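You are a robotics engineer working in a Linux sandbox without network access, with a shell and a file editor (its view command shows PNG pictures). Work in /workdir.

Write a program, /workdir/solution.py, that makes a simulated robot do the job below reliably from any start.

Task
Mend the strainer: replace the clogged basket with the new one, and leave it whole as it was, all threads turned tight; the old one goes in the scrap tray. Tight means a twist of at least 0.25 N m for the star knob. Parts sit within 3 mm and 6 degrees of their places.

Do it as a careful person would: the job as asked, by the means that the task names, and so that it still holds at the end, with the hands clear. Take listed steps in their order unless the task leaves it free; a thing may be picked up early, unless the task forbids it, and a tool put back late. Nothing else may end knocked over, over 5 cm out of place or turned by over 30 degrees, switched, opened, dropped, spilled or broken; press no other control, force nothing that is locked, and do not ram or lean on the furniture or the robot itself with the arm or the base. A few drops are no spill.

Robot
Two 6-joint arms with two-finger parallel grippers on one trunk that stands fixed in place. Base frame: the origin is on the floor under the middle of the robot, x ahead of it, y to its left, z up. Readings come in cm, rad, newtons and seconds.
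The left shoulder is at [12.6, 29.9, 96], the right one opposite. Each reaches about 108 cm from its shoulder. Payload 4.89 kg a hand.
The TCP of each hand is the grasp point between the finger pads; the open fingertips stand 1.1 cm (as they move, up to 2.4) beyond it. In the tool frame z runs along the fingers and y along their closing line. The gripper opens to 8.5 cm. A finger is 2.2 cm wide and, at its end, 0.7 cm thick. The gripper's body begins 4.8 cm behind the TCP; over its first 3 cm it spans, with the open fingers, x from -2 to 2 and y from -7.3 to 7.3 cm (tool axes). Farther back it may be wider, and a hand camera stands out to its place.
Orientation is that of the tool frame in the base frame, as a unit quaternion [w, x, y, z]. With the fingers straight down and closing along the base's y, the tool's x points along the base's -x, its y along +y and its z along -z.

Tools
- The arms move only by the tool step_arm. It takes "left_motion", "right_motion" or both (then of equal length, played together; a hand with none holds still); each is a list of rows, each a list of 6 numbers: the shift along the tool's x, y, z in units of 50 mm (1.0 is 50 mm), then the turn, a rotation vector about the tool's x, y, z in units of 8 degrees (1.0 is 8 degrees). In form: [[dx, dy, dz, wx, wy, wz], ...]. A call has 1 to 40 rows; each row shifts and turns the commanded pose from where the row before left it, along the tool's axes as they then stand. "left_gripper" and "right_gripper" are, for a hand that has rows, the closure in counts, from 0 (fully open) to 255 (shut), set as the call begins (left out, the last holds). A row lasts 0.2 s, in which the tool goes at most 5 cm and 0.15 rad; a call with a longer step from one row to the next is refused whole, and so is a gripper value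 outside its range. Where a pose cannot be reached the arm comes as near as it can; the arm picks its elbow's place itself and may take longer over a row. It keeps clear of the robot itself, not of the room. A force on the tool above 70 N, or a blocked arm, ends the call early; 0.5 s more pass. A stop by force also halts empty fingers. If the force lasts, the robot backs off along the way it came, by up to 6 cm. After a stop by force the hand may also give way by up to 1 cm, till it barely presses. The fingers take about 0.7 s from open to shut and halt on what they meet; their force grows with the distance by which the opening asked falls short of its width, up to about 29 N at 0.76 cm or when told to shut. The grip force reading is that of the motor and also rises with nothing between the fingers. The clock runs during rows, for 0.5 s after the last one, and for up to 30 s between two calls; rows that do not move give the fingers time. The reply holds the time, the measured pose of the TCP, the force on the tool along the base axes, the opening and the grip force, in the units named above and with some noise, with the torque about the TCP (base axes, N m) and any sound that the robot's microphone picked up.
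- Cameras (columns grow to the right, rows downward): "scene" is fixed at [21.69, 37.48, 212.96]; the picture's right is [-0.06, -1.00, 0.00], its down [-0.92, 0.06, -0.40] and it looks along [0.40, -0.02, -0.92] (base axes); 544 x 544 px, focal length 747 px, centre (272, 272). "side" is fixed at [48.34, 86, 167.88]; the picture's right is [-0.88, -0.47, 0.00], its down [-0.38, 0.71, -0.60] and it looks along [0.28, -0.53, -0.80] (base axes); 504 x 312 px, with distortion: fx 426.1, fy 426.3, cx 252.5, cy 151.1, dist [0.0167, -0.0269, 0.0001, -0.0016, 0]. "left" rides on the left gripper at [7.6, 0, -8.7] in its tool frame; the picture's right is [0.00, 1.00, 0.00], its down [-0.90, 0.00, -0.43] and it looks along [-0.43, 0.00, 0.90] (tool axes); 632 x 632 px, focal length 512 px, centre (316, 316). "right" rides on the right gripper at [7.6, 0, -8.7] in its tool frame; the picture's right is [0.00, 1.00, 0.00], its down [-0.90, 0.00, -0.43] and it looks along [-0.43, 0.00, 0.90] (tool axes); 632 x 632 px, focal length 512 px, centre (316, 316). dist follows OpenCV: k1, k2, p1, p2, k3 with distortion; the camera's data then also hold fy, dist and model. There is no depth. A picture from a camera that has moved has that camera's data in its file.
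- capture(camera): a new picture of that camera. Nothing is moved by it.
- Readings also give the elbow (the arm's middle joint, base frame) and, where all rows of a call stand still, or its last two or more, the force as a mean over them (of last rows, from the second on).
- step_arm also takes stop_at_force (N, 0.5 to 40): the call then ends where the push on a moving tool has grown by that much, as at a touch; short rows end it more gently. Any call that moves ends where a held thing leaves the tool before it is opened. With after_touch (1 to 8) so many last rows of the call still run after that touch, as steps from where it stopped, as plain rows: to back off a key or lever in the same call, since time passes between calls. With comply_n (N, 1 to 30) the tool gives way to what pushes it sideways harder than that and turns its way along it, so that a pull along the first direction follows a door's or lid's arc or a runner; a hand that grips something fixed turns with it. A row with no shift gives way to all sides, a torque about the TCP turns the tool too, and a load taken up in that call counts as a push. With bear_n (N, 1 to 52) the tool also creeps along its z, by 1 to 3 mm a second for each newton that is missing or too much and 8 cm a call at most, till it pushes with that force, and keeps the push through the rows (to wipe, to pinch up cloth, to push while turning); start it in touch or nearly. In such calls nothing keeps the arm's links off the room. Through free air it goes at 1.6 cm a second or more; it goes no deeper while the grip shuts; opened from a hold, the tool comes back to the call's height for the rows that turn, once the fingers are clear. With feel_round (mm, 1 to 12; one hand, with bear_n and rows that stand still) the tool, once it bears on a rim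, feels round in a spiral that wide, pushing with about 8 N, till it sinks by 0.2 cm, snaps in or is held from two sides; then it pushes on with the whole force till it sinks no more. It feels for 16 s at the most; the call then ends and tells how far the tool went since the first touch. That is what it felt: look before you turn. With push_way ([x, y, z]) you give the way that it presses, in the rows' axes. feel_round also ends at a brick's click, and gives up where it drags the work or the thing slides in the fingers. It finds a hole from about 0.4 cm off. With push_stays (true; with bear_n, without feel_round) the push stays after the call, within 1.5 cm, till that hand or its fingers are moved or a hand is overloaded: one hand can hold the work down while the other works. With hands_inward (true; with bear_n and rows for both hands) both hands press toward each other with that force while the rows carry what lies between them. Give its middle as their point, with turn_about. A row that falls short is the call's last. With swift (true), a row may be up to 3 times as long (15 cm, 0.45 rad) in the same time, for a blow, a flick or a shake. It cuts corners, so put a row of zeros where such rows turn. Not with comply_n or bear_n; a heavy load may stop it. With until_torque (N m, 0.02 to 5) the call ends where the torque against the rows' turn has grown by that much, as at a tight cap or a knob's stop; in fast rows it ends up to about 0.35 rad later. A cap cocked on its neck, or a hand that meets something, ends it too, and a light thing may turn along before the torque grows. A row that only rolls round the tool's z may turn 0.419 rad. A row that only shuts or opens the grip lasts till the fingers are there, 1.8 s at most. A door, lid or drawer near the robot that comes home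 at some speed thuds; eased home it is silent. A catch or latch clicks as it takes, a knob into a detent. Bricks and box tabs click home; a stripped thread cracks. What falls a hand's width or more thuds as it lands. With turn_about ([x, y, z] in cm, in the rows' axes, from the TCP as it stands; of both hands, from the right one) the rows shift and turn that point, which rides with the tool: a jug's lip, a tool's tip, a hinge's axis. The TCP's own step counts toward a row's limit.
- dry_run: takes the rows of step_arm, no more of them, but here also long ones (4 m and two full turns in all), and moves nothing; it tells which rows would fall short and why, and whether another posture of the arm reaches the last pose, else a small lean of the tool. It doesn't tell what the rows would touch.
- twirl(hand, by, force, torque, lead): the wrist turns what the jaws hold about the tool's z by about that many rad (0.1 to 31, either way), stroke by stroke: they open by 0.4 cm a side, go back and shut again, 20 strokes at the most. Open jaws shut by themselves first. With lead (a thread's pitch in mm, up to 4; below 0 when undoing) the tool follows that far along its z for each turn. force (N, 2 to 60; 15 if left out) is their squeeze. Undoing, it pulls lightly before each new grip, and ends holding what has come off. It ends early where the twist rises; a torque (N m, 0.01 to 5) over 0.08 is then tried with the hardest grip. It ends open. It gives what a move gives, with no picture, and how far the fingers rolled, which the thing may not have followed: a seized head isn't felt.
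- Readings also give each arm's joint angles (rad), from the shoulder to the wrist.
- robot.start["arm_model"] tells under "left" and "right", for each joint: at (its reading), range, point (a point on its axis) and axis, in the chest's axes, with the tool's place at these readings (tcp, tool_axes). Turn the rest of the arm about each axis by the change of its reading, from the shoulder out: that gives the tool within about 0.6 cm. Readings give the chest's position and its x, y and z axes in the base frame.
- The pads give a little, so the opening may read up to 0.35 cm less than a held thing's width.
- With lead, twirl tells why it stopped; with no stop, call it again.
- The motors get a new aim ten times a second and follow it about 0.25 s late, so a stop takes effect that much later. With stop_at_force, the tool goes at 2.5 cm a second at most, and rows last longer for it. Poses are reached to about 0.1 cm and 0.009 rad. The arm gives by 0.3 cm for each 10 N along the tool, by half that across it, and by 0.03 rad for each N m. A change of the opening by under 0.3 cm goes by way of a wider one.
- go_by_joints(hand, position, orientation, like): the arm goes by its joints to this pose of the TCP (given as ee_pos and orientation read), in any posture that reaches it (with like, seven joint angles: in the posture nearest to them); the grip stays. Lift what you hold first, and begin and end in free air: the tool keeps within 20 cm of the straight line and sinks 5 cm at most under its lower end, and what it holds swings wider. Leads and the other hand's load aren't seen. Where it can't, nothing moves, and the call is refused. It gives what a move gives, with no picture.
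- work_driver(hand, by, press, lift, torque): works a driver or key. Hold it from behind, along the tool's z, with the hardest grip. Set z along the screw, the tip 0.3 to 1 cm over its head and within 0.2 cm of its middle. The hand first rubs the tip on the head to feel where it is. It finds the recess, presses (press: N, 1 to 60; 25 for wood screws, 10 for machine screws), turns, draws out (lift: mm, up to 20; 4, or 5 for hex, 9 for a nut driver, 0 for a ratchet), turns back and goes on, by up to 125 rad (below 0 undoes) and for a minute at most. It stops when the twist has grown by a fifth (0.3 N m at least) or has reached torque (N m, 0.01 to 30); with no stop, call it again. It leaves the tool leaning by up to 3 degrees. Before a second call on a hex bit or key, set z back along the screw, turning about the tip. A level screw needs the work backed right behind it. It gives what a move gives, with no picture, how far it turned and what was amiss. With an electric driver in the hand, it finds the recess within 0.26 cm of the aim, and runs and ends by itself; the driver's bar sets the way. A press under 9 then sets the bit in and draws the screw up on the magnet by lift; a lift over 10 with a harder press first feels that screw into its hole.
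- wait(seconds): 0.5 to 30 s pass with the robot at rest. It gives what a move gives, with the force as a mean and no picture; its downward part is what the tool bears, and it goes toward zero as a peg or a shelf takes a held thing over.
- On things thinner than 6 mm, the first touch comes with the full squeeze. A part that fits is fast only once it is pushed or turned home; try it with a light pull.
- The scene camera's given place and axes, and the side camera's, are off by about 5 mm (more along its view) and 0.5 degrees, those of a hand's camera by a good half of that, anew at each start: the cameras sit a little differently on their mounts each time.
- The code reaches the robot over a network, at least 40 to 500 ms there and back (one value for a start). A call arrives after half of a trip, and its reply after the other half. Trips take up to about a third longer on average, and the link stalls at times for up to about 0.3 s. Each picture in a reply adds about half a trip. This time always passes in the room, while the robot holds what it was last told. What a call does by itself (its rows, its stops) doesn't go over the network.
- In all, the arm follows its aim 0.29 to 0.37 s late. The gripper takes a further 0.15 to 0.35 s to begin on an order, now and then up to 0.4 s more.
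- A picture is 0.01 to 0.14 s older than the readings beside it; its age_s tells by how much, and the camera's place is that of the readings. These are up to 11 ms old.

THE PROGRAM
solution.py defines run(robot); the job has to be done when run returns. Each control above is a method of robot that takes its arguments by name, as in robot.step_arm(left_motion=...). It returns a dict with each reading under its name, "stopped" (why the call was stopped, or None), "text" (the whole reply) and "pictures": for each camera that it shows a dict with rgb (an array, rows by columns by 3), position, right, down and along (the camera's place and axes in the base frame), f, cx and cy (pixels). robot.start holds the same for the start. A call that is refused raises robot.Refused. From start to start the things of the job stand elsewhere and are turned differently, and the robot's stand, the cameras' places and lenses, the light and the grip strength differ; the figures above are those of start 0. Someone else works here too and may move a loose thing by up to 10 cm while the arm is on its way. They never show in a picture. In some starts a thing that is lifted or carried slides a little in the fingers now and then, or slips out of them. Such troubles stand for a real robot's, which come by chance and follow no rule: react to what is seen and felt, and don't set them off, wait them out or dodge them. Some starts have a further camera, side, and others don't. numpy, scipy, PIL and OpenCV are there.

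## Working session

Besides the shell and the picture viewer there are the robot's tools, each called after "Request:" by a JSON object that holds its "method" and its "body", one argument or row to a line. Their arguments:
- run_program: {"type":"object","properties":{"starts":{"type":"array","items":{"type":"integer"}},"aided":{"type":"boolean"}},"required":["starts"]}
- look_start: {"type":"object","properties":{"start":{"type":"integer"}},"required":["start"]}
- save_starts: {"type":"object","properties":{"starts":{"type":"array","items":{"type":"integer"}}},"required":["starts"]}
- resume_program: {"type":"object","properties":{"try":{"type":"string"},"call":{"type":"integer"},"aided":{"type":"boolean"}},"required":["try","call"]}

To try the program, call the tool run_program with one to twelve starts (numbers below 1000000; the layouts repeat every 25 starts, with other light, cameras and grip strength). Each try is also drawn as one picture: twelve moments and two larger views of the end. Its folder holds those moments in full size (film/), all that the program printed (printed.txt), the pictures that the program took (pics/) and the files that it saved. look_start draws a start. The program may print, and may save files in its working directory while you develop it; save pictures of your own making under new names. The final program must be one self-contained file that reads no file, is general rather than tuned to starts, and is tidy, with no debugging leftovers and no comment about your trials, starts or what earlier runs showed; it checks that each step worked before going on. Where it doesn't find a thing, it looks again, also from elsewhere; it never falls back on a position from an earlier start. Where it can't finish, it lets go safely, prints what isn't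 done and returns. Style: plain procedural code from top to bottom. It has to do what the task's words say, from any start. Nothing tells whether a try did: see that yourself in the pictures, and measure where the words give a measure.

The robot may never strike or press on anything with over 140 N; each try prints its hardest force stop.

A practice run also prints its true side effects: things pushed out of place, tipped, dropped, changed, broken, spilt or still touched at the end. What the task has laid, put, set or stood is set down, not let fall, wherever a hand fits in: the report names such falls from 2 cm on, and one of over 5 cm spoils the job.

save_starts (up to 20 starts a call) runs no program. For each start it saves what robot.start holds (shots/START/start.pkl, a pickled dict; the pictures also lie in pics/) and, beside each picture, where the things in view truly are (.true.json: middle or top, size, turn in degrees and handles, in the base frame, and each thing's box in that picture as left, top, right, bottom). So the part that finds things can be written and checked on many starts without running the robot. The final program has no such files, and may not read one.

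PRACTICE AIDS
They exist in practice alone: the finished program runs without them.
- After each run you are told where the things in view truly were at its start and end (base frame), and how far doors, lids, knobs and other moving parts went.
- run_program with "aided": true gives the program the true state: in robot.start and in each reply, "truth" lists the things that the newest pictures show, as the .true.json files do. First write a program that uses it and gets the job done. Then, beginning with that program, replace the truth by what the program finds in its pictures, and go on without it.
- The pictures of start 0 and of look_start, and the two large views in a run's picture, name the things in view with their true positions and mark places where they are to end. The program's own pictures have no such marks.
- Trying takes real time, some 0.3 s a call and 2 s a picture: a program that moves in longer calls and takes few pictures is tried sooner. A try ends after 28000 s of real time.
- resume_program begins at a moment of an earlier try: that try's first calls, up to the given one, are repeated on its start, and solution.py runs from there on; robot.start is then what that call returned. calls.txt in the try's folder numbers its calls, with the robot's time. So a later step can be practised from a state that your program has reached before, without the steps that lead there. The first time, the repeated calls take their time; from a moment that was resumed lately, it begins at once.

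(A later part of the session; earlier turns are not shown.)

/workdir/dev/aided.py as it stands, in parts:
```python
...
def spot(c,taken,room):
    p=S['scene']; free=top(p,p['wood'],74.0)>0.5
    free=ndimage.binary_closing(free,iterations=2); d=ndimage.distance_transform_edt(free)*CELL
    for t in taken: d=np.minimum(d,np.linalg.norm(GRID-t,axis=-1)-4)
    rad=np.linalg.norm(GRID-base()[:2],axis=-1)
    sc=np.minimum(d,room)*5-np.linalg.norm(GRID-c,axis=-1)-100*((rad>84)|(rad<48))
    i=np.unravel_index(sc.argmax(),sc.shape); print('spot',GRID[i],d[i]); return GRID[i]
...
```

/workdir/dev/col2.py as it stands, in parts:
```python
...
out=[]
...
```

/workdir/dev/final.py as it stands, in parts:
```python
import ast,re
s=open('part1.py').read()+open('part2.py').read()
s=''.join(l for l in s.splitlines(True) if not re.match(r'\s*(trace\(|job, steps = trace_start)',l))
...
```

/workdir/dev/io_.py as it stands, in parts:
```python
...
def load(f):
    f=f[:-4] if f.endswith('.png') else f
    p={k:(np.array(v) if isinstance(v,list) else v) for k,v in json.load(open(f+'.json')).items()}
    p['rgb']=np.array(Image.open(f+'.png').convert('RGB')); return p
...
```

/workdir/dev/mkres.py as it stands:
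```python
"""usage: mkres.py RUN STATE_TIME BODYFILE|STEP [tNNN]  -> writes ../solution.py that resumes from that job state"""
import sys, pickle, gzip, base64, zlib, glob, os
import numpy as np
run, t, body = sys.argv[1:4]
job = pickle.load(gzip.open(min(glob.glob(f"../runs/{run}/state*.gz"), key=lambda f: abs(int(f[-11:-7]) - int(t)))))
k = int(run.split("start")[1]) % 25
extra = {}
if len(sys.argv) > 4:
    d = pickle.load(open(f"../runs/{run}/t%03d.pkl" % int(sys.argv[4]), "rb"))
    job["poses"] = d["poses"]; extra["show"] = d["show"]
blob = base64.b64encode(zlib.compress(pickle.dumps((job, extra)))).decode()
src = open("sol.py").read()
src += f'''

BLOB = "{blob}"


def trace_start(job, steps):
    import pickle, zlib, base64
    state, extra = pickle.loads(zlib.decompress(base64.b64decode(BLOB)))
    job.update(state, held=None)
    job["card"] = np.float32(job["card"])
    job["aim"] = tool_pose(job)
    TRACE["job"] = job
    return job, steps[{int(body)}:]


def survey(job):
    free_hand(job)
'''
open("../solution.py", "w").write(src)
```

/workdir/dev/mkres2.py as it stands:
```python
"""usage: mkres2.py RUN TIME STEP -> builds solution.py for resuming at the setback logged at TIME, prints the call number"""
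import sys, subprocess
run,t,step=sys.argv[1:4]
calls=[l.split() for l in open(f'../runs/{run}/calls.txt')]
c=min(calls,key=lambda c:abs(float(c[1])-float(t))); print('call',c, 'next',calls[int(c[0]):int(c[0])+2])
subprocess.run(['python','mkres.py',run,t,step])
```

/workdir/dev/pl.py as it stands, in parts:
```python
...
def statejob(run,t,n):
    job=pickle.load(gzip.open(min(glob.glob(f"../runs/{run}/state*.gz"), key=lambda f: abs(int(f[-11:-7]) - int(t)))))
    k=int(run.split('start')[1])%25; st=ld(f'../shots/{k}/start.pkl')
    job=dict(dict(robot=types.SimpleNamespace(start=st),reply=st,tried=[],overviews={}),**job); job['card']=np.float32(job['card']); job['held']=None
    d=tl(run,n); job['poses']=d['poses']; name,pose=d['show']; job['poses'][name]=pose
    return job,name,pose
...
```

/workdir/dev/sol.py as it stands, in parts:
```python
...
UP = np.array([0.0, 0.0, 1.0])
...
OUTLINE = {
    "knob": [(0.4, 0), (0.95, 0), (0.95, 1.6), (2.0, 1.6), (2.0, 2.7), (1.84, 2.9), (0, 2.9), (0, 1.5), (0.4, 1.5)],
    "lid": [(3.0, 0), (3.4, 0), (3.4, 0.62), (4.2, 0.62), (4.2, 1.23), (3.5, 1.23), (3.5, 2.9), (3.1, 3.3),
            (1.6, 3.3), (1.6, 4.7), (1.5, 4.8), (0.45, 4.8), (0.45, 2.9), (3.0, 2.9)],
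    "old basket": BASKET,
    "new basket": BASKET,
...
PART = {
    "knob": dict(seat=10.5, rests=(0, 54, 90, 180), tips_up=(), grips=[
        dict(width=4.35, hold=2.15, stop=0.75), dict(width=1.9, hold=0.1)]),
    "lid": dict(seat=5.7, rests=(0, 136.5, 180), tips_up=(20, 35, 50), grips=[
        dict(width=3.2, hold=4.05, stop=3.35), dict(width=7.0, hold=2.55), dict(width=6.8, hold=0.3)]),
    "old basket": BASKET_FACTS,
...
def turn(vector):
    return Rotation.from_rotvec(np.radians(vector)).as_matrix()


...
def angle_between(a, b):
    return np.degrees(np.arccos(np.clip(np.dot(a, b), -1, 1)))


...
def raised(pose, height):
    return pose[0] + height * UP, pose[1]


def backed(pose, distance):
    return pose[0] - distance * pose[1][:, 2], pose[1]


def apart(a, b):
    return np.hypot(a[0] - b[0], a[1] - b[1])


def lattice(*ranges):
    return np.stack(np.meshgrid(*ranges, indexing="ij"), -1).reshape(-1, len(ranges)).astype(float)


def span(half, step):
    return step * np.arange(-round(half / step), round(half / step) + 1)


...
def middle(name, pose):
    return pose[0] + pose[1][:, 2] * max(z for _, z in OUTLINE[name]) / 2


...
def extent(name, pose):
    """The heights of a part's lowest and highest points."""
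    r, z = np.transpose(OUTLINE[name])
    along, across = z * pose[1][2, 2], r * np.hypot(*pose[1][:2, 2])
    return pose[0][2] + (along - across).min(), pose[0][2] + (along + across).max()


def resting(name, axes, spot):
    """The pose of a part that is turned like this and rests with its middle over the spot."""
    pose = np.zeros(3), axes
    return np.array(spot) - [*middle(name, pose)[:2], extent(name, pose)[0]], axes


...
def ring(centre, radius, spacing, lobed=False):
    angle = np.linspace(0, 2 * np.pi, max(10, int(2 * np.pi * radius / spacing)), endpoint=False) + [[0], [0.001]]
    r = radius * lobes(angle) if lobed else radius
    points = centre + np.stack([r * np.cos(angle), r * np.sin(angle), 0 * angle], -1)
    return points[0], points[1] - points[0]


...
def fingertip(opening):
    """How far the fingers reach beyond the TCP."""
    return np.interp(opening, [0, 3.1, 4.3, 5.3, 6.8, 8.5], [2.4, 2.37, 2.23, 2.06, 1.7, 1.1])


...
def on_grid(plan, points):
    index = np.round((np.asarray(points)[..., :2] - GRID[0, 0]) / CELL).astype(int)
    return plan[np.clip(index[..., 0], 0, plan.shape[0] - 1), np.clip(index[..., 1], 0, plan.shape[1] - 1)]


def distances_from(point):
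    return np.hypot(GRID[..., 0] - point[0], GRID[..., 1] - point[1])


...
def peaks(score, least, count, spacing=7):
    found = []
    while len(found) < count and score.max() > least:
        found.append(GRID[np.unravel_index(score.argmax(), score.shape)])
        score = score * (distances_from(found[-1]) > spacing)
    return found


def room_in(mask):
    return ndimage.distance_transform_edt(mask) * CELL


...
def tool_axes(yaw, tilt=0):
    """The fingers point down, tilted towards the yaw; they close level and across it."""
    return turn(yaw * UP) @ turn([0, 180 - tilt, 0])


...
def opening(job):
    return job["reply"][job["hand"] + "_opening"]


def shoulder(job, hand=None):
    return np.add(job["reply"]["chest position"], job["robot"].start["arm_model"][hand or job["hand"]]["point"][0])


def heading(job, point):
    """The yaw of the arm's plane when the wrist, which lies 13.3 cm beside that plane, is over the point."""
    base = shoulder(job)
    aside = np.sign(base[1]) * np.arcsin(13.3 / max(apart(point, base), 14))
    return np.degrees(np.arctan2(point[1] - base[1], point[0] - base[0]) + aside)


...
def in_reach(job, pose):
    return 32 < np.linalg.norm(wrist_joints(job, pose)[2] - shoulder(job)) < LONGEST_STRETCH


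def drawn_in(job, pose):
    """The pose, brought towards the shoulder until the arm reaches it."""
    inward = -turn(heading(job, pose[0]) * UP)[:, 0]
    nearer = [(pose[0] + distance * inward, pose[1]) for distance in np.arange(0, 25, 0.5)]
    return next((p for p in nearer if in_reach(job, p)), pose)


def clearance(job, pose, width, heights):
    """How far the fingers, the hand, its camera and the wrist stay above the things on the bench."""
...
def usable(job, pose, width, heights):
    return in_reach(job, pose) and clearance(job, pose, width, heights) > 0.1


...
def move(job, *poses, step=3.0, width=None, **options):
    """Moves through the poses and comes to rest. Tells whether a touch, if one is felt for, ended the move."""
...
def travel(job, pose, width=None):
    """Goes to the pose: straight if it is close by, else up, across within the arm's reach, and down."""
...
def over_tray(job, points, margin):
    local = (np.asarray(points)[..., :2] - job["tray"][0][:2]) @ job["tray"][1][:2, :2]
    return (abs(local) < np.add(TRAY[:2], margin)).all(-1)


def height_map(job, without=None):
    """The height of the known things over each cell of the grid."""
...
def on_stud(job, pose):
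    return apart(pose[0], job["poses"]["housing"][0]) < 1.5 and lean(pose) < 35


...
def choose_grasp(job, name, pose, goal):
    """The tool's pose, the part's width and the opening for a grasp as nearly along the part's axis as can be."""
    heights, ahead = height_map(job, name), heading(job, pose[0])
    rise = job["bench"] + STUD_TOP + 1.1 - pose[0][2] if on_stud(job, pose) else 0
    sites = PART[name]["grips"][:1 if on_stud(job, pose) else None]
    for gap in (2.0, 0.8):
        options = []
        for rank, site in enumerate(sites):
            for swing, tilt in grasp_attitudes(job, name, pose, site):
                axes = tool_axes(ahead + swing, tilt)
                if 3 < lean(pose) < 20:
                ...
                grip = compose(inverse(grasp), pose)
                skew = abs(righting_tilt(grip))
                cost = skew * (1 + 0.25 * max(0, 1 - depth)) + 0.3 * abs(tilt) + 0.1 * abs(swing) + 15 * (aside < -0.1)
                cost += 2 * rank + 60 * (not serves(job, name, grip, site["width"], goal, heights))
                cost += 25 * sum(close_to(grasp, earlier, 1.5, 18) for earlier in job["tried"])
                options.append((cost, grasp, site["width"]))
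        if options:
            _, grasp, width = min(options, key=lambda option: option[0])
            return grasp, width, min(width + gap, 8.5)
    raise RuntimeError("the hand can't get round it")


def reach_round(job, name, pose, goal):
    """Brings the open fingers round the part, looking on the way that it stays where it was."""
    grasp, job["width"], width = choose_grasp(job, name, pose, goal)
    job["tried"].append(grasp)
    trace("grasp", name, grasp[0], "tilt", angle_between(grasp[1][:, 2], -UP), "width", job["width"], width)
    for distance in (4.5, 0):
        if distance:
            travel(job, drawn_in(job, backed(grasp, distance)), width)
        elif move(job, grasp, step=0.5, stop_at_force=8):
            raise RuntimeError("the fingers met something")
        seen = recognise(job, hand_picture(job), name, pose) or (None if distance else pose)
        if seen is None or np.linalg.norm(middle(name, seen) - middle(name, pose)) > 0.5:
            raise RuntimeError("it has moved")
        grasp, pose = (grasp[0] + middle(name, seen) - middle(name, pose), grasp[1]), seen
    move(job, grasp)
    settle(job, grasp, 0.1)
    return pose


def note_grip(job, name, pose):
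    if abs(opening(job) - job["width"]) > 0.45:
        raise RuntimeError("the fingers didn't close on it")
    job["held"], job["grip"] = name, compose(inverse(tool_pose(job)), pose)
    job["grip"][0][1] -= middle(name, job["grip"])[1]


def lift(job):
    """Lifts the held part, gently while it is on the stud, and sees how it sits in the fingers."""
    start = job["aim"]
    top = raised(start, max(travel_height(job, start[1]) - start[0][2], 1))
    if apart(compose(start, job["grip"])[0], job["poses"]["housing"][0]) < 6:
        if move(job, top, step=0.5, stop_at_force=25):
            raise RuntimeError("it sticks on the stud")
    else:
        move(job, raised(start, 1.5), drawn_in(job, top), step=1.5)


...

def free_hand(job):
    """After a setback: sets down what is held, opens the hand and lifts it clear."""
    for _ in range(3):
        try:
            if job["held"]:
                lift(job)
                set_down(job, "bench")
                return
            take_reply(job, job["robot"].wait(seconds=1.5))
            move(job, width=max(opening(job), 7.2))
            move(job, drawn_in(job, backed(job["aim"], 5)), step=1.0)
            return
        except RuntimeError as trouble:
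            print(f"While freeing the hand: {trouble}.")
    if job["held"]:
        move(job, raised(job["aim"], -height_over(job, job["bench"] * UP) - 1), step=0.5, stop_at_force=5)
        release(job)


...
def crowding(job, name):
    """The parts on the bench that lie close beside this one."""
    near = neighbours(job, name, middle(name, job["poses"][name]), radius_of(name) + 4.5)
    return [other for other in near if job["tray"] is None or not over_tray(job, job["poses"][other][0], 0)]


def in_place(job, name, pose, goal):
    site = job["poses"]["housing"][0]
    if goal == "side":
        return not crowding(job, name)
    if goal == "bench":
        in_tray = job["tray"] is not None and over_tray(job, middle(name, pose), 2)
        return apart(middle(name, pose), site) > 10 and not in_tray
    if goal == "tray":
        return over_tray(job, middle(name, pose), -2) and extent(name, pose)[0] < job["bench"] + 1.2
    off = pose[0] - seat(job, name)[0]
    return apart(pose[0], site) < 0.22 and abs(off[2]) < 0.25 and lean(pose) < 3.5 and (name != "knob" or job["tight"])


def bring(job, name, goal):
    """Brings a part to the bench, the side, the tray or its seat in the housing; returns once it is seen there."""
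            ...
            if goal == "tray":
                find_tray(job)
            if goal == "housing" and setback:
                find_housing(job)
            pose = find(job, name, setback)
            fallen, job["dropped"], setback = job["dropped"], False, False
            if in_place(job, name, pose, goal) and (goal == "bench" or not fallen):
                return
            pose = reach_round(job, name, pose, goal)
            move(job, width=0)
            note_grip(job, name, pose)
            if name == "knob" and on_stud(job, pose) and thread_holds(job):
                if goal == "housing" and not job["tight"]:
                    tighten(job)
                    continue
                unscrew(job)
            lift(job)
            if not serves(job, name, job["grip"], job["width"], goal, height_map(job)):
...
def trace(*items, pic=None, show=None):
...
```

View /workdir/runs/028_start6012/film.png

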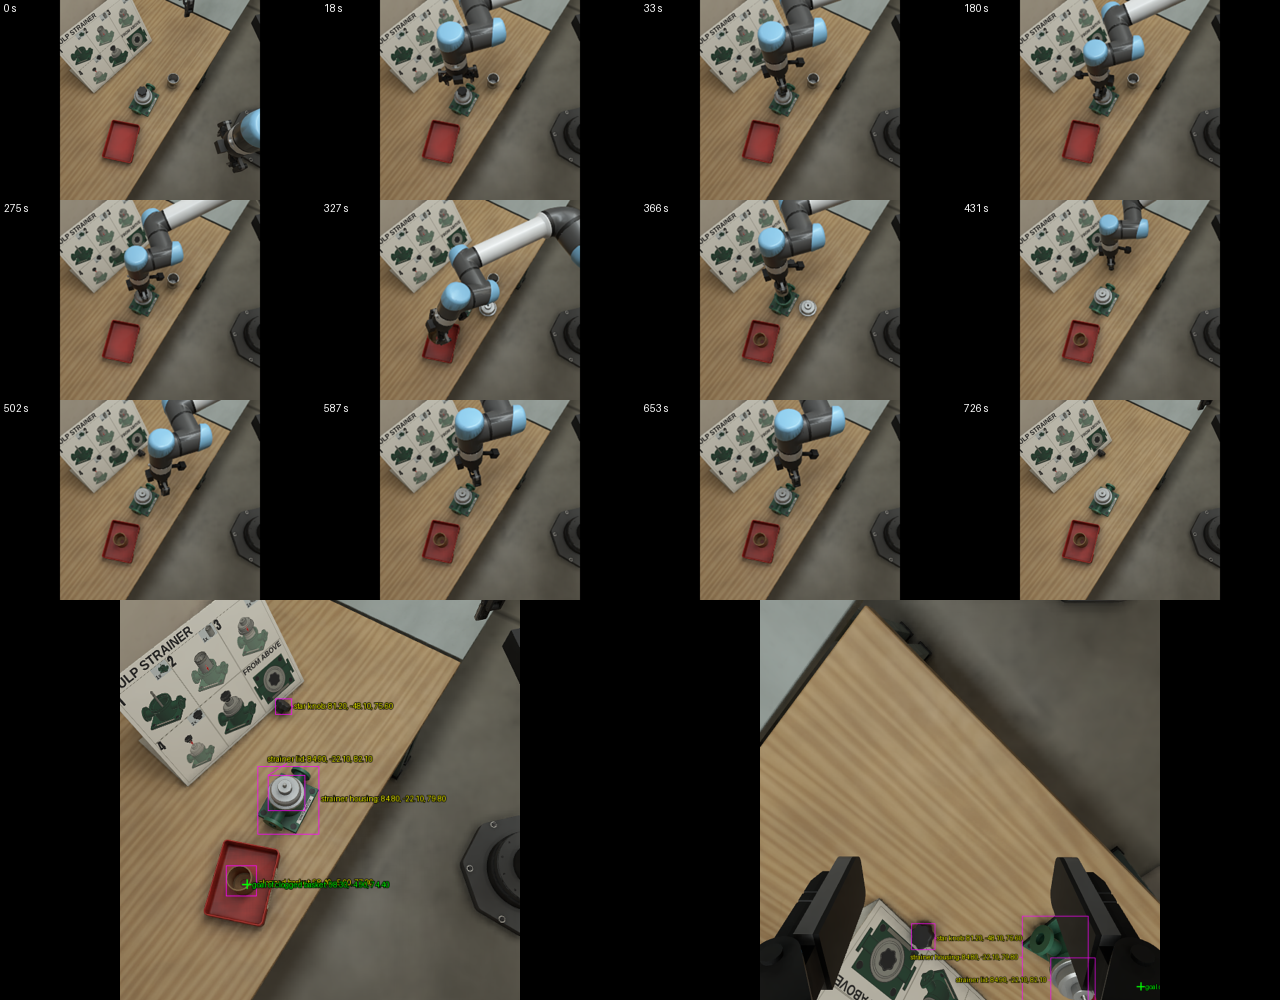

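```bash
cd /workdir/dev; cp part2.py part2_v028.py; cp part1.py part1_v028.py; cat ed.py; cat dropper.py; python - <<'E'
s=open('part2.py').read()
def rep(a,b):
    global s
    assert s.count(a)==1,(s.count(a),a)
    s=s.replace(a,b)
rep('''    """The tool's pose, the part's width and the opening for a grasp as nearly along the part's axis as can be."""
    heights, ahead = height_map(job, name), heading(job, pose[0])''','''    """The tool's pose, the part's width and the opening for the grasp nearest to the part's axis; or None."""
    heights, ahead = height_map(job, name), heading(job, pose[0])''')
rep('''            return grasp, width, min(width + gap, 8.5)
    raise RuntimeError("the hand can't get round it")


def reach_round(job, name, pose, goal):
    """Brings the open fingers round the part, looking on the way that it stays where it was."""
    grasp, job["width"], width = choose_grasp(job, name, pose, goal)
''','''            return grasp, width, min(width + gap, 8.5)
    return None


def pinches(job, name, pose):
    """Poses and openings of the tool with a finger on either side of the part's middle, square to it or not."""
    centre = middle(name, pose)
    points = pose[0] + np.vstack([ring(z * UP, r, 0.2)[0] for r, z in OUTLINE[name]]) @ pose[1].T
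    for swing, tilt in lattice(span(105, 15), span(45, 15)):
        axes = tool_axes(heading(job, centre) + swing, tilt)
        x, y, _ = ((points - centre) @ axes).T
        left, right = y[abs(x) < 1.2].min(), y[abs(x) < 1.2].max()
        width = min(right - left + 1.6, 8.5)
        if right - left < 7.7:
            yield (centre + axes @ (0, (left + right) / 2, 0.6 - fingertip(width)), axes), width


def drag_clear(job, name, pose):
    """Pinches a part that has no room round it for a proper grasp, and drags it to where there is more."""
    centre, low, heights = middle(name, pose), extent(name, pose)[0], height_map(job, name)
    without_margin = heights - np.minimum(job["card"], 3 + max(on_grid(job["card"], centre), 4))
    options = [(grasp, width) for grasp, width in pinches(job, name, pose) if in_reach(job, backed(grasp, 7))
               and usable(job, grasp, width, without_margin)]
    if on_stud(job, pose) or not options:
        raise RuntimeError("the hand can't get round it")
    grasp, width = max(options, key=lambda option: clearance(job, *option, heights))
    room = room_in(job["area"] & (heights < low + 0.4))
    score = 50 + np.minimum(room, 11) - 0.5 * np.maximum(distances_from(shoulder(job)) - 76, 0)
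    shift = np.append(peaks(score * (distances_from(centre) < 6), 0, 1)[0] - centre[:2], 0.3)
    trace("drag", name, grasp[0], "tilt", angle_between(grasp[1][:, 2], -UP), "width", width, shift)
    travel(job, backed(grasp, 7), width)
    if move(job, grasp, step=0.5, stop_at_force=5):
        raise RuntimeError("the fingers met something")
    move(job, width=0)
    move(job, (grasp[0] + shift, grasp[1]), step=0.5, stop_at_force=12)
    job["poses"][name] = pose[0] + job["aim"][0] - grasp[0], pose[1]
    move(job, raised(job["aim"], job["bench"] - low - 0.3), step=0.2, stop_at_force=4)
    trace("dragged", opening(job), job["aim"][0] - grasp[0])
    move(job, width=width)
    move(job, drawn_in(job, backed(job["aim"], 6)), step=1.5)


def reach_round(job, name, pose, choice):
    """Brings the open fingers round the part, looking on the way that it stays where it was."""
    grasp, job["width"], width = choice
''')
rep('''            pose = reach_round(job, name, pose, goal)
''','''            choice = choose_grasp(job, name, pose, goal)
            if choice is None:
                make_room(job, name, goal)
                setback = True
                continue
            pose = reach_round(job, name, pose, choice)
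''')
rep('''            free_hand(job)
            if "get round" in str(trouble) and goal != "side":
                for other in crowding(job, name):
                    bring(job, other, "side")
''','''            free_hand(job)
''')
rep('''def in_place(job, name, pose, goal):''','''def make_room(job, name, goal):
    """Moves aside what crowds the part or, where no loose part does, the part itself."""
    others = [] if goal == "side" else crowding(job, name)
    for other in others:
        bring(job, other, "side")
    if not others:
        drag_clear(job, name, job["poses"][name])


def in_place(job, name, pose, goal):''')
open('part2.py','w').write(s)
E
cat part1.py part2.py trace.py > sol.py
cat > pl3.py <<'E'
from pl import *
import time
run,t,n=sys.argv[1],int(sys.argv[2]),int(sys.argv[3])
job,name,pose=statejob(run,t,n); H=height_map(job,name); c=middle(name,pose); ahead=heading(job,c)
print('card at centre',on_grid(job['card'],c),c)
W=H-np.minimum(job["card"], 3 + max(on_grid(job["card"], c), 4))
t0=time.time()
for g,w in pinches(job,name,pose):
    if usable(job,g,w,W): print('yaw %.0f tilt %.0f w %.1f'%((np.degrees(np.arctan2(-g[1][0,1],g[1][1,1]))-ahead+180)%360-180, angle_between(g[1][:,2],-UP),w), g[1][:,2].round(2),'%.2f %.2f'%(clearance(job,g,w,W),clearance(job,g,w,H)),in_reach(job,backed(g,7)))
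print(time.time()-t0)
E
python pl3.py 028_start6012 511 37
```

```text
def rep(s,a,b):
    assert s.count(a)==1,(s.count(a),a)
    return s.replace(a,b)
def between(s,a,b,new):
    i=s.index(a); j=s.index(b,i); return s[:i]+new+s[j:]


TRUE_NAME = {'knob': 'star knob', 'lid': 'strainer lid', 'old basket': 'clogged basket', 'new basket': 'basket'}


class Dropper:
    """Practice only: lets go of carried parts on purpose."""
    def __init__(s, robot):
        s.robot, s.count, s.done, s.last = robot, None, {}, None
        s.rng = np.random.default_rng(int(robot.start["pictures"]["scene"]["rgb"].sum()) if "pictures" in robot.start and "scene" in robot.start["pictures"] else 1)
        s.count = 0
        s.plan = {("==",) + STEPS[i]: int(s.rng.integers(6, 50 if i in (1, 2) else 36)) for i in s.rng.choice(6, 2, replace=False)}

    def __getattr__(s, k):
        return getattr(s.robot, k)

    def capture(s, **kw):
        r = s.robot.capture(**kw)
        for t in r.get("truth", []):
            if s.last and t["name"] == TRUE_NAME[s.last]:
                key = tuple(np.round(t["centre"], 0)) + (t["tilt"] // 5,)
                if key != getattr(s, "key", None):
                    s.key = key
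                    trace("      TRUE", s.last, t["centre"], "tilt", t["tilt"])
        return r

    def step_arm(s, **kw):
        job = TRACE["job"]
        key = job["hand"] + "_motion"
        rows = kw[key]
        name = job["held"]
        if name:
            s.last = name
        step = TRACE.get("step")
        if not name:
            s.count = 0
        elif step in s.plan and "bear_n" not in kw:
            left = s.plan[step] - s.count
            s.count += len(rows) + 2
            if left < len(rows):
                del s.plan[step]
                cut = max(left, 1)
                r = s.robot.step_arm(**dict(kw, **{key: rows[:cut]}))
                if r["stopped"]:
                    return r
                r = s.robot.step_arm(**{key: rows[cut:cut + 3] or [[0.0] * 6], job["hand"] + "_gripper": 0})
                r["stopped"] = "DROPPED ON PURPOSE: the held thing left the tool"
                return r
        return s.robot.step_arm(**kw)


plain_run = run


def run(robot):
    plain_run(Dropper(robot))
card at centre 0.0 [ 81.13372062 -48.06478269  75.57898268]
yaw -105 tilt 15 w 5.7 [ 0.13  0.22 -0.97] 0.22 -6.78 True
yaw -105 tilt 0 w 5.7 [-0. -0. -1.] 0.78 -6.22 True
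yaw -105 tilt 15 w 5.7 [-0.13 -0.22 -0.97] 0.72 -5.92 True
yaw -105 tilt 30 w 5.7 [-0.25 -0.43 -0.87] 0.51 -5.59 True
yaw -105 tilt 45 w 5.7 [-0.35 -0.61 -0.71] 0.38 -5.60 True
yaw -90 tilt 15 w 5.6 [ 0.07  0.25 -0.97] 0.26 -6.74 True
yaw -90 tilt 0 w 5.6 [-0. -0. -1.] 0.98 -5.77 True
yaw -90 tilt 15 w 5.6 [-0.07 -0.25 -0.97] 0.72 -5.46 True
yaw -90 tilt 30 w 5.6 [-0.13 -0.48 -0.87] 0.51 -5.14 True
yaw -90 tilt 45 w 5.6 [-0.18 -0.68 -0.71] 0.38 -4.81 True
yaw -75 tilt 15 w 5.6 [-0.    0.26 -0.97] 0.72 -5.97 True
yaw -75 tilt 0 w 5.6 [ 0. -0. -1.] 0.98 -4.76 True
yaw -75 tilt 15 w 5.6 [ 0.   -0.26 -0.97] 0.72 -4.45 True
yaw -75 tilt 30 w 5.6 [ 0.   -0.5  -0.87] 0.51 -4.12 True
yaw -75 tilt 45 w 5.6 [ 0.   -0.71 -0.71] 0.38 -3.80 True
yaw -60 tilt 0 w 5.6 [ 0. -0. -1.] 0.98 -1.25 True
yaw -60 tilt 15 w 5.6 [ 0.07 -0.25 -0.97] 0.72 -3.26 True
yaw -60 tilt 30 w 5.6 [ 0.13 -0.48 -0.87] 0.51 -3.16 True
yaw -60 tilt 45 w 5.6 [ 0.19 -0.68 -0.71] 0.38 -2.61 True
yaw -45 tilt 0 w 5.6 [ 0. -0. -1.] 0.98 0.98 True
yaw -45 tilt 15 w 5.6 [ 0.13 -0.22 -0.97] 0.72 0.72 True
yaw -45 tilt 30 w 5.6 [ 0.25 -0.43 -0.87] 0.51 0.51 True
yaw -45 tilt 45 w 5.6 [ 0.36 -0.61 -0.71] 0.38 0.38 True
yaw -30 tilt 0 w 5.6 [ 0. -0. -1.] 0.98 -0.57 True
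yaw -30 tilt 15 w 5.6 [ 0.18 -0.18 -0.97] 0.72 0.72 True
yaw -30 tilt 30 w 5.6 [ 0.35 -0.35 -0.87] 0.51 0.51 True
yaw -30 tilt 45 w 5.6 [ 0.5  -0.5  -0.71] 0.38 0.38 True
yaw -15 tilt 0 w 5.6 [ 0. -0. -1.] 0.98 -4.57 True
yaw -15 tilt 15 w 5.6 [ 0.22 -0.13 -0.97] 0.72 -4.27 True
yaw -15 tilt 30 w 5.6 [ 0.43 -0.25 -0.87] 0.51 -3.94 True
yaw -15 tilt 45 w 5.6 [ 0.61 -0.35 -0.71] 0.38 -3.62 True
yaw 0 tilt 0 w 5.6 [ 0. -0. -1.] 0.87 -6.13 True
yaw 0 tilt 15 w 5.6 [ 0.25 -0.07 -0.97] 0.72 -5.82 True
yaw 0 tilt 30 w 5.6 [ 0.48 -0.13 -0.87] 0.51 -5.50 True
yaw 0 tilt 45 w 5.6 [ 0.68 -0.18 -0.71] 0.38 -5.17 True
yaw 15 tilt 0 w 5.7 [ 0.  0. -1.] 0.29 -6.71 True
yaw 15 tilt 15 w 5.7 [ 0.26  0.   -0.97] 0.60 -6.40 True
yaw 15 tilt 30 w 5.7 [ 0.5   0.   -0.87] 0.51 -6.35 True
yaw 15 tilt 45 w 5.7 [ 0.71  0.   -0.71] 0.38 -5.75 True
yaw 30 tilt 30 w 5.7 [ 0.48  0.13 -0.87] 0.32 -6.68 True
yaw 30 tilt 45 w 5.7 [ 0.68  0.19 -0.71] 0.38 -6.42 True
yaw 45 tilt 15 w 5.6 [-0.22 -0.13 -0.97] 0.20 -6.80 True
yaw 45 tilt 15 w 5.6 [ 0.22  0.13 -0.97] 0.51 -6.49 True
yaw 45 tilt 30 w 5.6 [ 0.43  0.25 -0.87] 0.40 -6.60 True
yaw 60 tilt 45 w 5.7 [-0.5  -0.5  -0.71] 0.27 -6.73 False
yaw 60 tilt 30 w 5.7 [-0.35 -0.35 -0.87] 0.51 -6.24 True
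yaw 60 tilt 15 w 5.7 [-0.18 -0.18 -0.97] 0.72 -6.24 True
yaw 60 tilt 0 w 5.7 [ 0.  0. -1.] 0.46 -6.54 True
yaw 60 tilt 15 w 5.7 [ 0.18  0.18 -0.97] 0.20 -6.80 True
yaw 75 tilt 45 w 5.7 [-0.35 -0.61 -0.71] 0.38 -5.60 True
yaw 75 tilt 30 w 5.7 [-0.25 -0.43 -0.87] 0.51 -5.59 True
yaw 75 tilt 15 w 5.7 [-0.13 -0.22 -0.97] 0.72 -5.92 True
yaw 75 tilt 0 w 5.7 [ 0.  0. -1.] 0.78 -6.22 True
yaw 75 tilt 15 w 5.7 [ 0.13  0.22 -0.97] 0.22 -6.78 True
yaw 90 tilt 45 w 5.6 [-0.18 -0.68 -0.71] 0.38 -4.81 True
yaw 90 tilt 30 w 5.6 [-0.13 -0.48 -0.87] 0.51 -5.14 True
yaw 90 tilt 15 w 5.6 [-0.07 -0.25 -0.97] 0.72 -5.46 True
yaw 105 tilt 45 w 5.6 [ 0.   -0.71 -0.71] 0.38 -3.80 True
yaw 105 tilt 30 w 5.6 [ 0.   -0.5  -0.87] 0.51 -4.12 True
yaw 105 tilt 15 w 5.6 [ 0.   -0.26 -0.97] 0.72 -4.45 True
0.08769536018371582
```

```bash
cd /workdir/dev; python mkres2.py 028_start6012 512 5; tail -c 600 ../solution.py; grep -n "" ../runs/028_start6012/calls.txt | sed -n 1,3p
```

```text
call ['151', '511.7', 's', 'step_arm'] next [['152', '511.7', 's', 'capture'], ['153', '514.5', 's', 'wait']]
AAAAAABAcos3nP1BfEr8oXmtflA4csqY+AP9PzP6jHktCyYVToiPSR/z2ajFj+Njbnok/vV49ygtujZ8cUvZwI4tapd1Gn17SfWEHX+49WTvqdldVuys+m9Z6/7v/WwJviu6tvTM9+XcUP9SZlbJ+upP/6K88MQLJ6rr19x6TdHpUdVfy3370N/D17Vl2+aXlqzPHtHhtZ9uu39s9aBZT//1H/8en91iTXxf998Pz/7SkZYdjzacqH7v1ymNT50RL43f8z8ZIKNV"


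def trace_start(job, steps):
    import pickle, zlib, base64
    state, extra = pickle.loads(zlib.decompress(base64.b64decode(BLOB)))
    job.update(state, held=None)
    job["card"] = np.float32(job["card"])
    job["aim"] = tool_pose(job)
    TRACE["job"] = job
    return job, steps[5:]


def survey(job):
    free_hand(job)
1:1 3.7 s step_arm
2:2 6.2 s step_arm
3:3 6.2 s capture
```

Request:
{"method": "resume_program", "body": {
  "try": "028_start6012",
  "call": 152
}}

```text
start 6012: the program ran to its end; ended at 774 s after 48 calls; force stops 0; side effects: none; picture: runs/029_start6012/film.png
truly, at the start (base frame, cm): strainer housing middle [84.8, -22.1, 79.8], turned -129.0 degrees; basket middle [69.1, -27.9, 77.4], turned 59.0 degrees; strainer lid middle [84.8, -22.1, 82.1], turned -129.0 degrees; star knob middle [84.8, -22.1, 86.0], turned -129.0 degrees; scrap top [98.3, -4.9, 74.4], turned -114.0 degrees; leaflet middle [96.3, -51.5, 87.3], turned -145.0 degrees
truly, at the end (base frame, cm): strainer housing middle [84.8, -22.1, 79.8], turned -129.0 degrees; basket middle [84.8, -22.1, 78.7], turned 63.0 degrees; strainer lid middle [84.8, -22.1, 82.1], turned -127.0 degrees; star knob middle [84.8, -22.1, 86.0], turned -163.0 degrees; clogged basket middle [98.4, -5.0, 77.8], turned -120.0 degrees; scrap top [98.3, -4.9, 74.4], turned -114.0 degrees
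The strainer is mended, and the old basket is still in the tray.
```

```bash
cd /workdir; cat runs/029_start6012/trace.txt | cut -c1-260
```

```text
  517 == knob housing
  518 near knob 0.74 [82.10 -47.45 74.70] 52.52 #1
  518 drag knob [80.90 -48.21 76.97] tilt 0.00 width 5.60 [-3.14 5.08 0.30]
  534 dragged 4.10 [-3.14 5.08 0.05]
  541 housing 0.73 [0.00 0.02 0.00]
  544 wide knob ((0.72 [79.21 -42.21 74.64] 52.54)) #2
  548 near knob 0.71 [79.11 -42.24 74.68] 52.44 #3
  548 grasp knob [76.45 -43.96 77.22] tilt 50.00 width 4.35 6.35
  553 near knob 0.78 [79.18 -42.28 74.68] 53.06 #4
  557 near knob 0.74 [79.16 -42.30 74.65] 52.89 #5
  569 held knob 0.70 [84.84 -22.03 86.56] 0.57 [-0.17 0.02 3.98] #6
  569 housing 0.75 [-0.06 0.01 0.00]
  572 lined [-0.01 -0.03 -0.00]
  574 touch -0.01 [-0.06 -0.04 -1.15] (3.20 0.20 0.80)
  579 started [84.82 -21.96 89.21] (8.60 -1.60 4.90)
  581 pulled True 11.23
  649 twirl [84.70 -22.15 89.17] None (fingers rolled: 16.057 strokes: 6)
  649 near knob 0.73 [84.87 -21.94 84.97] 0.38 #7
  649 housing 0.69 [0.07 0.05 0.00]
  720 twirl [84.81 -22.15 88.10] None (fingers rolled: 15.708 strokes: 6)
  720 near knob 0.73 [84.92 -21.89 84.67] 0.06 #8
  720 housing 0.71 [0.03 0.03 0.00]
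  759 twirl [84.78 -22.07 87.87] the twist at the wrist rose to the torque asked for (strokes: 4 stopped: the twist at the wrist rose to the torque asked for)
  762 near knob 0.75 [84.77 -22.07 84.49] 0.57 #9
  762 housing 0.77 [-0.08 -0.09 0.00]
  768 near old basket 0.69 [98.53 -4.94 74.30] 1.50 #10
```

View /workdir/runs/029_start6012/film.png

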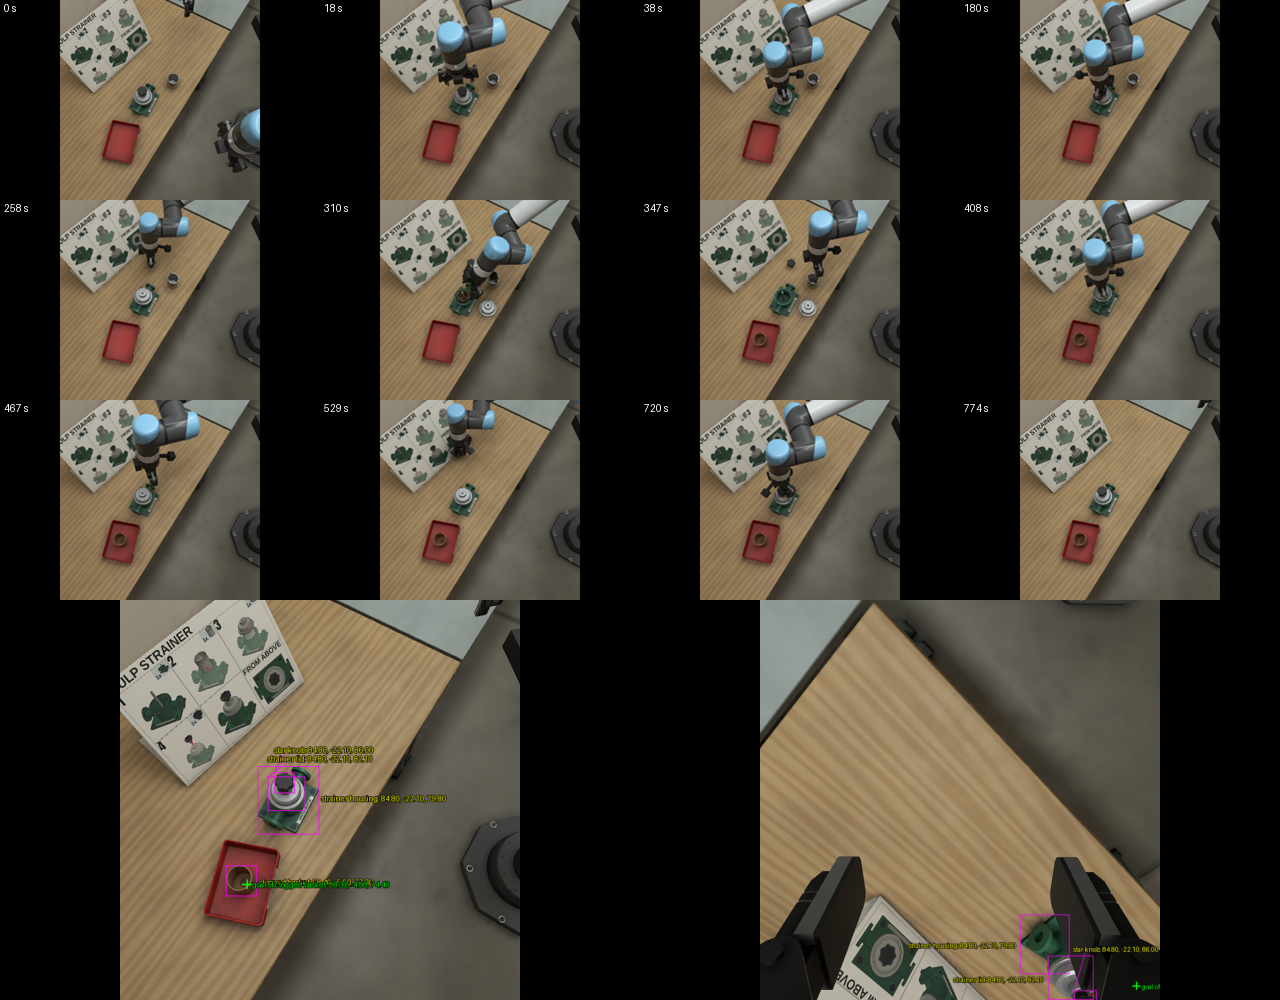

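```bash
cd /workdir/dev; nproc; cat > mc.py <<'E'
from pl import *
import multiprocessing as mp, collections
def one(run):
    rng=np.random.default_rng(int(run[-4:]))
    f=sorted(glob.glob(f"../runs/{run}/state*.gz"))[3]
    job=pickle.load(gzip.open(f)); k=int(run.split('start')[1])%25; st=ld(f'../shots/{k}/start.pkl')
    job=dict(dict(robot=types.SimpleNamespace(start=st),reply=st,tried=[],overviews={}),**job); job['card']=np.float32(job['card']); job['held']=None; job['tried']=[]
    base=dict(job['poses']); site=base['housing'][0]; out=[]
    room=room_in(job['area']|(job['card']>0))
    while len(out)<150:
        name=['knob','lid','new basket'][len(out)%3]
        job['poses']={n:p for n,p in base.items() if n!=name}
        a=rng.uniform(0,2*np.pi); spot=site+rng.uniform(6,26)*np.array([np.cos(a),np.sin(a),0])
        if on_grid(room,spot)<3 or on_grid(job['card'],spot)>0: continue
        rest=rng.choice(PART[name]['rests']); axes=turn(rng.uniform(0,360)*UP)@turn([0,rest,0])
        if over_tray(job,spot,0): spot[2]+=0.4
        pose=resting(name,axes,spot); H=height_map(job,name)
        pts=pose[0]+np.vstack([ring(z*UP,r,0.3)[0] for r,z in OUTLINE[name]])@axes.T
        ctr=middle(name,pose); inner=pts+0.5*(ctr-pts)/np.maximum(np.linalg.norm(ctr-pts,axis=1,keepdims=True),.5)
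        if (inner[:,2]-on_grid(H-np.minimum(job['card'],4),inner)).min()<-0.05: continue
        job['poses'][name]=pose
        if choose_grasp(job,name,pose,'housing') is not None: r='grasp'
        else:
            c=ctr; W=H-np.minimum(job["card"], 3 + max(on_grid(job["card"], c), 4))
            n=sum(in_reach(job,backed(g,7)) and usable(job,g,w,W) for g,w in pinches(job,name,pose))
            r=('crowd+' if crowding(job,name) else '')+('drag' if n else 'NONE')
        out.append((name,rest,r,run,round(apart(spot,site),1),round(apart(spot,shoulder(job)),1),bool(over_tray(job,spot,0)),round(float(on_grid(room_in(job['card']==0),spot)),1)))
    return out
runs=[os.path.basename(r) for r in sorted(glob.glob('../runs/028_*'))]
with mp.Pool(4) as p: res=sum(p.map(one,runs),[])
print(collections.Counter(r[2] for r in res))
for k,v in sorted(collections.Counter(r[:3] for r in res).items()): print(k,v)
for r in res:
    if 'NONE' in r[2]: print(r)
E
sed -i 's/^import multiprocessing/import os, multiprocessing/' mc.py; OMP_NUM_THREADS=1 OPENBLAS_NUM_THREADS=1 timeout 560 python mc.py
```

```text
2
```

```bash
cd /workdir/dev; sed -i 's/len(out)<150/len(out)<60/; s/mp.Pool(4)/mp.Pool(2)/' mc.py; python - <<'E'
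s=open('mc.py').read()
s=s.replace("    while len(out)<60:\n","    for it in range(600):\n        if len(out)>=45: break\n")
open('mc.py','w').write(s)
E
export OMP_NUM_THREADS=1 OPENBLAS_NUM_THREADS=1; time timeout 570 python mc.py
```

```text
multiprocessing.pool.RemoteTraceback: 
"""
Traceback (most recent call last):
  File "/workdir/dev/mc.py", line 26, in one
    n=sum(in_reach(job,backed(g,7)) and usable(job,g,w,W) for g,w in pinches(job,name,pose))
  File "/workdir/dev/mc.py", line 26, in <genexpr>
    n=sum(in_reach(job,backed(g,7)) and usable(job,g,w,W) for g,w in pinches(job,name,pose))
                                                                     ~~~~~~~^^^^^^^^^^^^^^^
  File "/workdir/dev/sol.py", line 1055, in pinches
    left, right = y[abs(x) < 1.2].min(), y[abs(x) < 1.2].max()
                  ~~~~~~~~~~~~~~~~~~~^^
ValueError: zero-size array to reduction operation minimum which has no identity
"""

The above exception was the direct cause of the following exception:

Traceback (most recent call last):
  File "/workdir/dev/mc.py", line 31, in <module>
    with mp.Pool(2) as p: res=sum(p.map(one,runs),[])
                                  ~~~~~^^^^^^^^^^
ValueError: zero-size array to reduction operation minimum which has no identity

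real	4m8.981s
user	7m50.618s
sys	0m5.514s
```

```bash
cd /workdir/dev; python - <<'E'
from ed import *
s=open('part2.py').read()
s=rep(s,'''        x, y, _ = ((points - centre) @ axes).T
        left, right = y[abs(x) < 1.2].min(), y[abs(x) < 1.2].max()
        width = min(right - left + 1.6, 8.5)
        if right - left < 7.7:
            yield (centre + axes @ (0, (left + right) / 2, 0.6 - fingertip(width)), axes), width
''','''        across = (points - centre) @ axes[:, 1]
        width = min(np.ptp(across) + 1.6, 8.5)
        if np.ptp(across) < 7.7:
            yield (centre + axes @ (0, (across.min() + across.max()) / 2, 0.6 - fingertip(width)), axes), width
''')
open('part2.py','w').write(s)
E
cat part1.py part2.py trace.py > sol.py; export OMP_NUM_THREADS=1 OPENBLAS_NUM_THREADS=1; time timeout 570 python mc.py
```

```text
Counter({'grasp': 475, 'drag': 36, 'NONE': 16, 'crowd+drag': 7, 'crowd+NONE': 6})
('knob', np.int64(0), 'drag') 1
('knob', np.int64(0), 'grasp') 49
('knob', np.int64(54), 'crowd+drag') 1
('knob', np.int64(54), 'drag') 11
('knob', np.int64(54), 'grasp') 34
('knob', np.int64(90), 'crowd+NONE') 2
('knob', np.int64(90), 'crowd+drag') 5
('knob', np.int64(90), 'drag') 6
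('knob', np.int64(90), 'grasp') 32
('knob', np.int64(180), 'grasp') 39
('lid', np.float64(0.0), 'grasp') 55
('lid', np.float64(136.5), 'NONE') 3
('lid', np.float64(136.5), 'crowd+drag') 1
('lid', np.float64(136.5), 'drag') 18
('lid', np.float64(136.5), 'grasp') 37
('lid', np.float64(180.0), 'NONE') 12
('lid', np.float64(180.0), 'crowd+NONE') 3
('lid', np.float64(180.0), 'grasp') 51
('new basket', np.int64(0), 'grasp') 63
('new basket', np.int64(90), 'NONE') 1
('new basket', np.int64(90), 'crowd+NONE') 1
('new basket', np.int64(90), 'grasp') 53
('new basket', np.int64(180), 'grasp') 62
('new basket', np.int64(90), 'crowd+NONE', '028_start6000', np.float64(12.7), np.float64(61.8), False, 31.9)
('lid', np.float64(180.0), 'NONE', '028_start6002', np.float64(14.2), np.float64(90.7), False, 9.5)
('lid', np.float64(180.0), 'NONE', '028_start6002', np.float64(19.3), np.float64(97.0), False, 3.3)
('lid', np.float64(180.0), 'NONE', '028_start6006', np.float64(9.0), np.float64(90.6), False, 8.3)
('lid', np.float64(180.0), 'NONE', '028_start6009', np.float64(17.0), np.float64(91.8), False, 10.0)
('lid', np.float64(136.5), 'NONE', '028_start6012', np.float64(11.1), np.float64(91.7), False, 14.4)
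('lid', np.float64(180.0), 'NONE', '028_start6012', np.float64(22.0), np.float64(99.9), False, 3.3)
('lid', np.float64(180.0), 'NONE', '028_start6012', np.float64(19.8), np.float64(94.7), False, 2.7)
('new basket', np.int64(90), 'NONE', '028_start6012', np.float64(20.9), np.float64(102.2), False, 16.4)
('lid', np.float64(180.0), 'NONE', '028_start6015', np.float64(20.7), np.float64(94.1), False, 7.8)
('knob', np.int64(90), 'crowd+NONE', '028_start6015', np.float64(13.9), np.float64(70.4), False, 26.6)
('lid', np.float64(136.5), 'NONE', '028_start6018', np.float64(17.8), np.float64(101.6), False, 5.2)
('lid', np.float64(180.0), 'crowd+NONE', '028_start6018', np.float64(24.8), np.float64(96.0), False, 16.6)
('lid', np.float64(136.5), 'NONE', '028_start6018', np.float64(11.4), np.float64(94.3), False, 11.5)
('lid', np.float64(180.0), 'NONE', '028_start6018', np.float64(9.8), np.float64(93.2), False, 12.2)
('lid', np.float64(180.0), 'NONE', '028_start6020', np.float64(14.6), np.float64(99.6), False, 3.5)
('lid', np.float64(180.0), 'NONE', '028_start6020', np.float64(11.2), np.float64(96.9), False, 5.9)
('lid', np.float64(180.0), 'NONE', '028_start6020', np.float64(19.1), np.float64(99.2), False, 4.9)
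('lid', np.float64(180.0), 'NONE', '028_start6020', np.float64(9.7), np.float64(95.4), False, 7.5)
('lid', np.float64(180.0), 'crowd+NONE', '028_start6024', np.float64(17.4), np.float64(91.2), False, 11.5)
('knob', np.int64(90), 'crowd+NONE', '028_start6024', np.float64(22.9), np.float64(104.2), False, 5.3)
('lid', np.float64(180.0), 'crowd+NONE', '028_start6024', np.float64(19.7), np.float64(92.0), False, 13.4)
real	4m43.108s
user	9m6.590s
sys	0m5.952s
```

```bash
cd /workdir/runs; grep -HE "near lid 0\.[5-9].*\] 13[0-9]\." */trace.txt | awk -F: '!s[$1]++' | cut -c1-150; echo; grep -HE "near (old|new) basket 0\.[5-9].*\] (8[5-9]|9[0-5])\." */trace.txt | awk -F: '!s[$1]++' | cut -c1-150;  echo; grep -HE "near knob 0\.[5-9].*\] (8[5-9]|9[0-5])\." */trace.txt | awk -F: '!s[$1]++' | cut -c1-150
```

```text
016_start4010/trace.txt:  318 near lid 0.53 [76.04 25.49 78.36] 135.21 #10
016_start4013/trace.txt:  299 near lid 0.53 [75.58 20.92 78.44] 135.13 #10
021_start4021/trace.txt:  554 near lid 0.57 [72.49 17.86 78.26] 136.70 #9
022_start4013/trace.txt:  545 near lid 0.54 [76.12 19.22 78.32] 133.94 #3
024_start4010/trace.txt:  616 near lid 0.55 [76.06 25.53 78.36] 135.26 #20
025_start4010/trace.txt:  621 near lid 0.52 [76.06 25.48 78.34] 135.18 #20

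016_start4005/trace.txt:  410 near new basket 0.61 [96.89 24.78 76.71] 91.71 #24
016_start4007/trace.txt:  479 near new basket 0.70 [80.03 1.45 76.48] 89.21 #31
016_start4009/trace.txt:  401 near old basket 0.61 [84.36 -21.52 76.69] 89.55 #19
016_start4010/trace.txt:  479 near new basket 0.66 [75.99 -12.86 76.49] 89.32 #25
016_start4013/trace.txt:  421 near new basket 0.75 [81.67 15.33 77.24] 89.07 #24
020_start5013/trace.txt:  444 near new basket 0.58 [68.28 -9.43 76.33] 87.74 #27
023_start4009/trace.txt:  404 near old basket 0.62 [84.38 -21.48 76.67] 89.54 #3
024_start4010/trace.txt:  490 near new basket 0.66 [75.97 -12.87 76.47] 89.42 #7
025_start4010/trace.txt:  489 near new basket 0.67 [75.98 -12.87 76.45] 89.44 #7
026_start4106/trace.txt:  456 near new basket 0.63 [81.43 -4.42 76.39] 87.86 #24
026_start4118/trace.txt:  391 near old basket 0.66 [80.98 51.11 76.87] 89.04 #20
026_start4120/trace.txt:  351 near old basket 0.64 [85.25 50.84 76.96] 89.52 #15
026_start4123/trace.txt:  392 near new basket 0.68 [82.07 23.13 76.50] 89.27 #20

020_start5010/trace.txt:  480 near knob 0.50 [72.98 26.12 76.22] 91.22 #32
020_start5011/trace.txt:  482 near knob 0.65 [73.12 14.44 76.08] 89.42 #32
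023_start4009/trace.txt:  688 near knob 0.61 [73.05 -47.30 76.18] 89.95 #31
026_start4100/trace.txt:  557 near knob 0.55 [69.02 16.62 76.16] 89.55 #44
026_start4117/trace.txt:  519 near knob 0.54 [76.04 36.61 75.94] 90.66 #36
```

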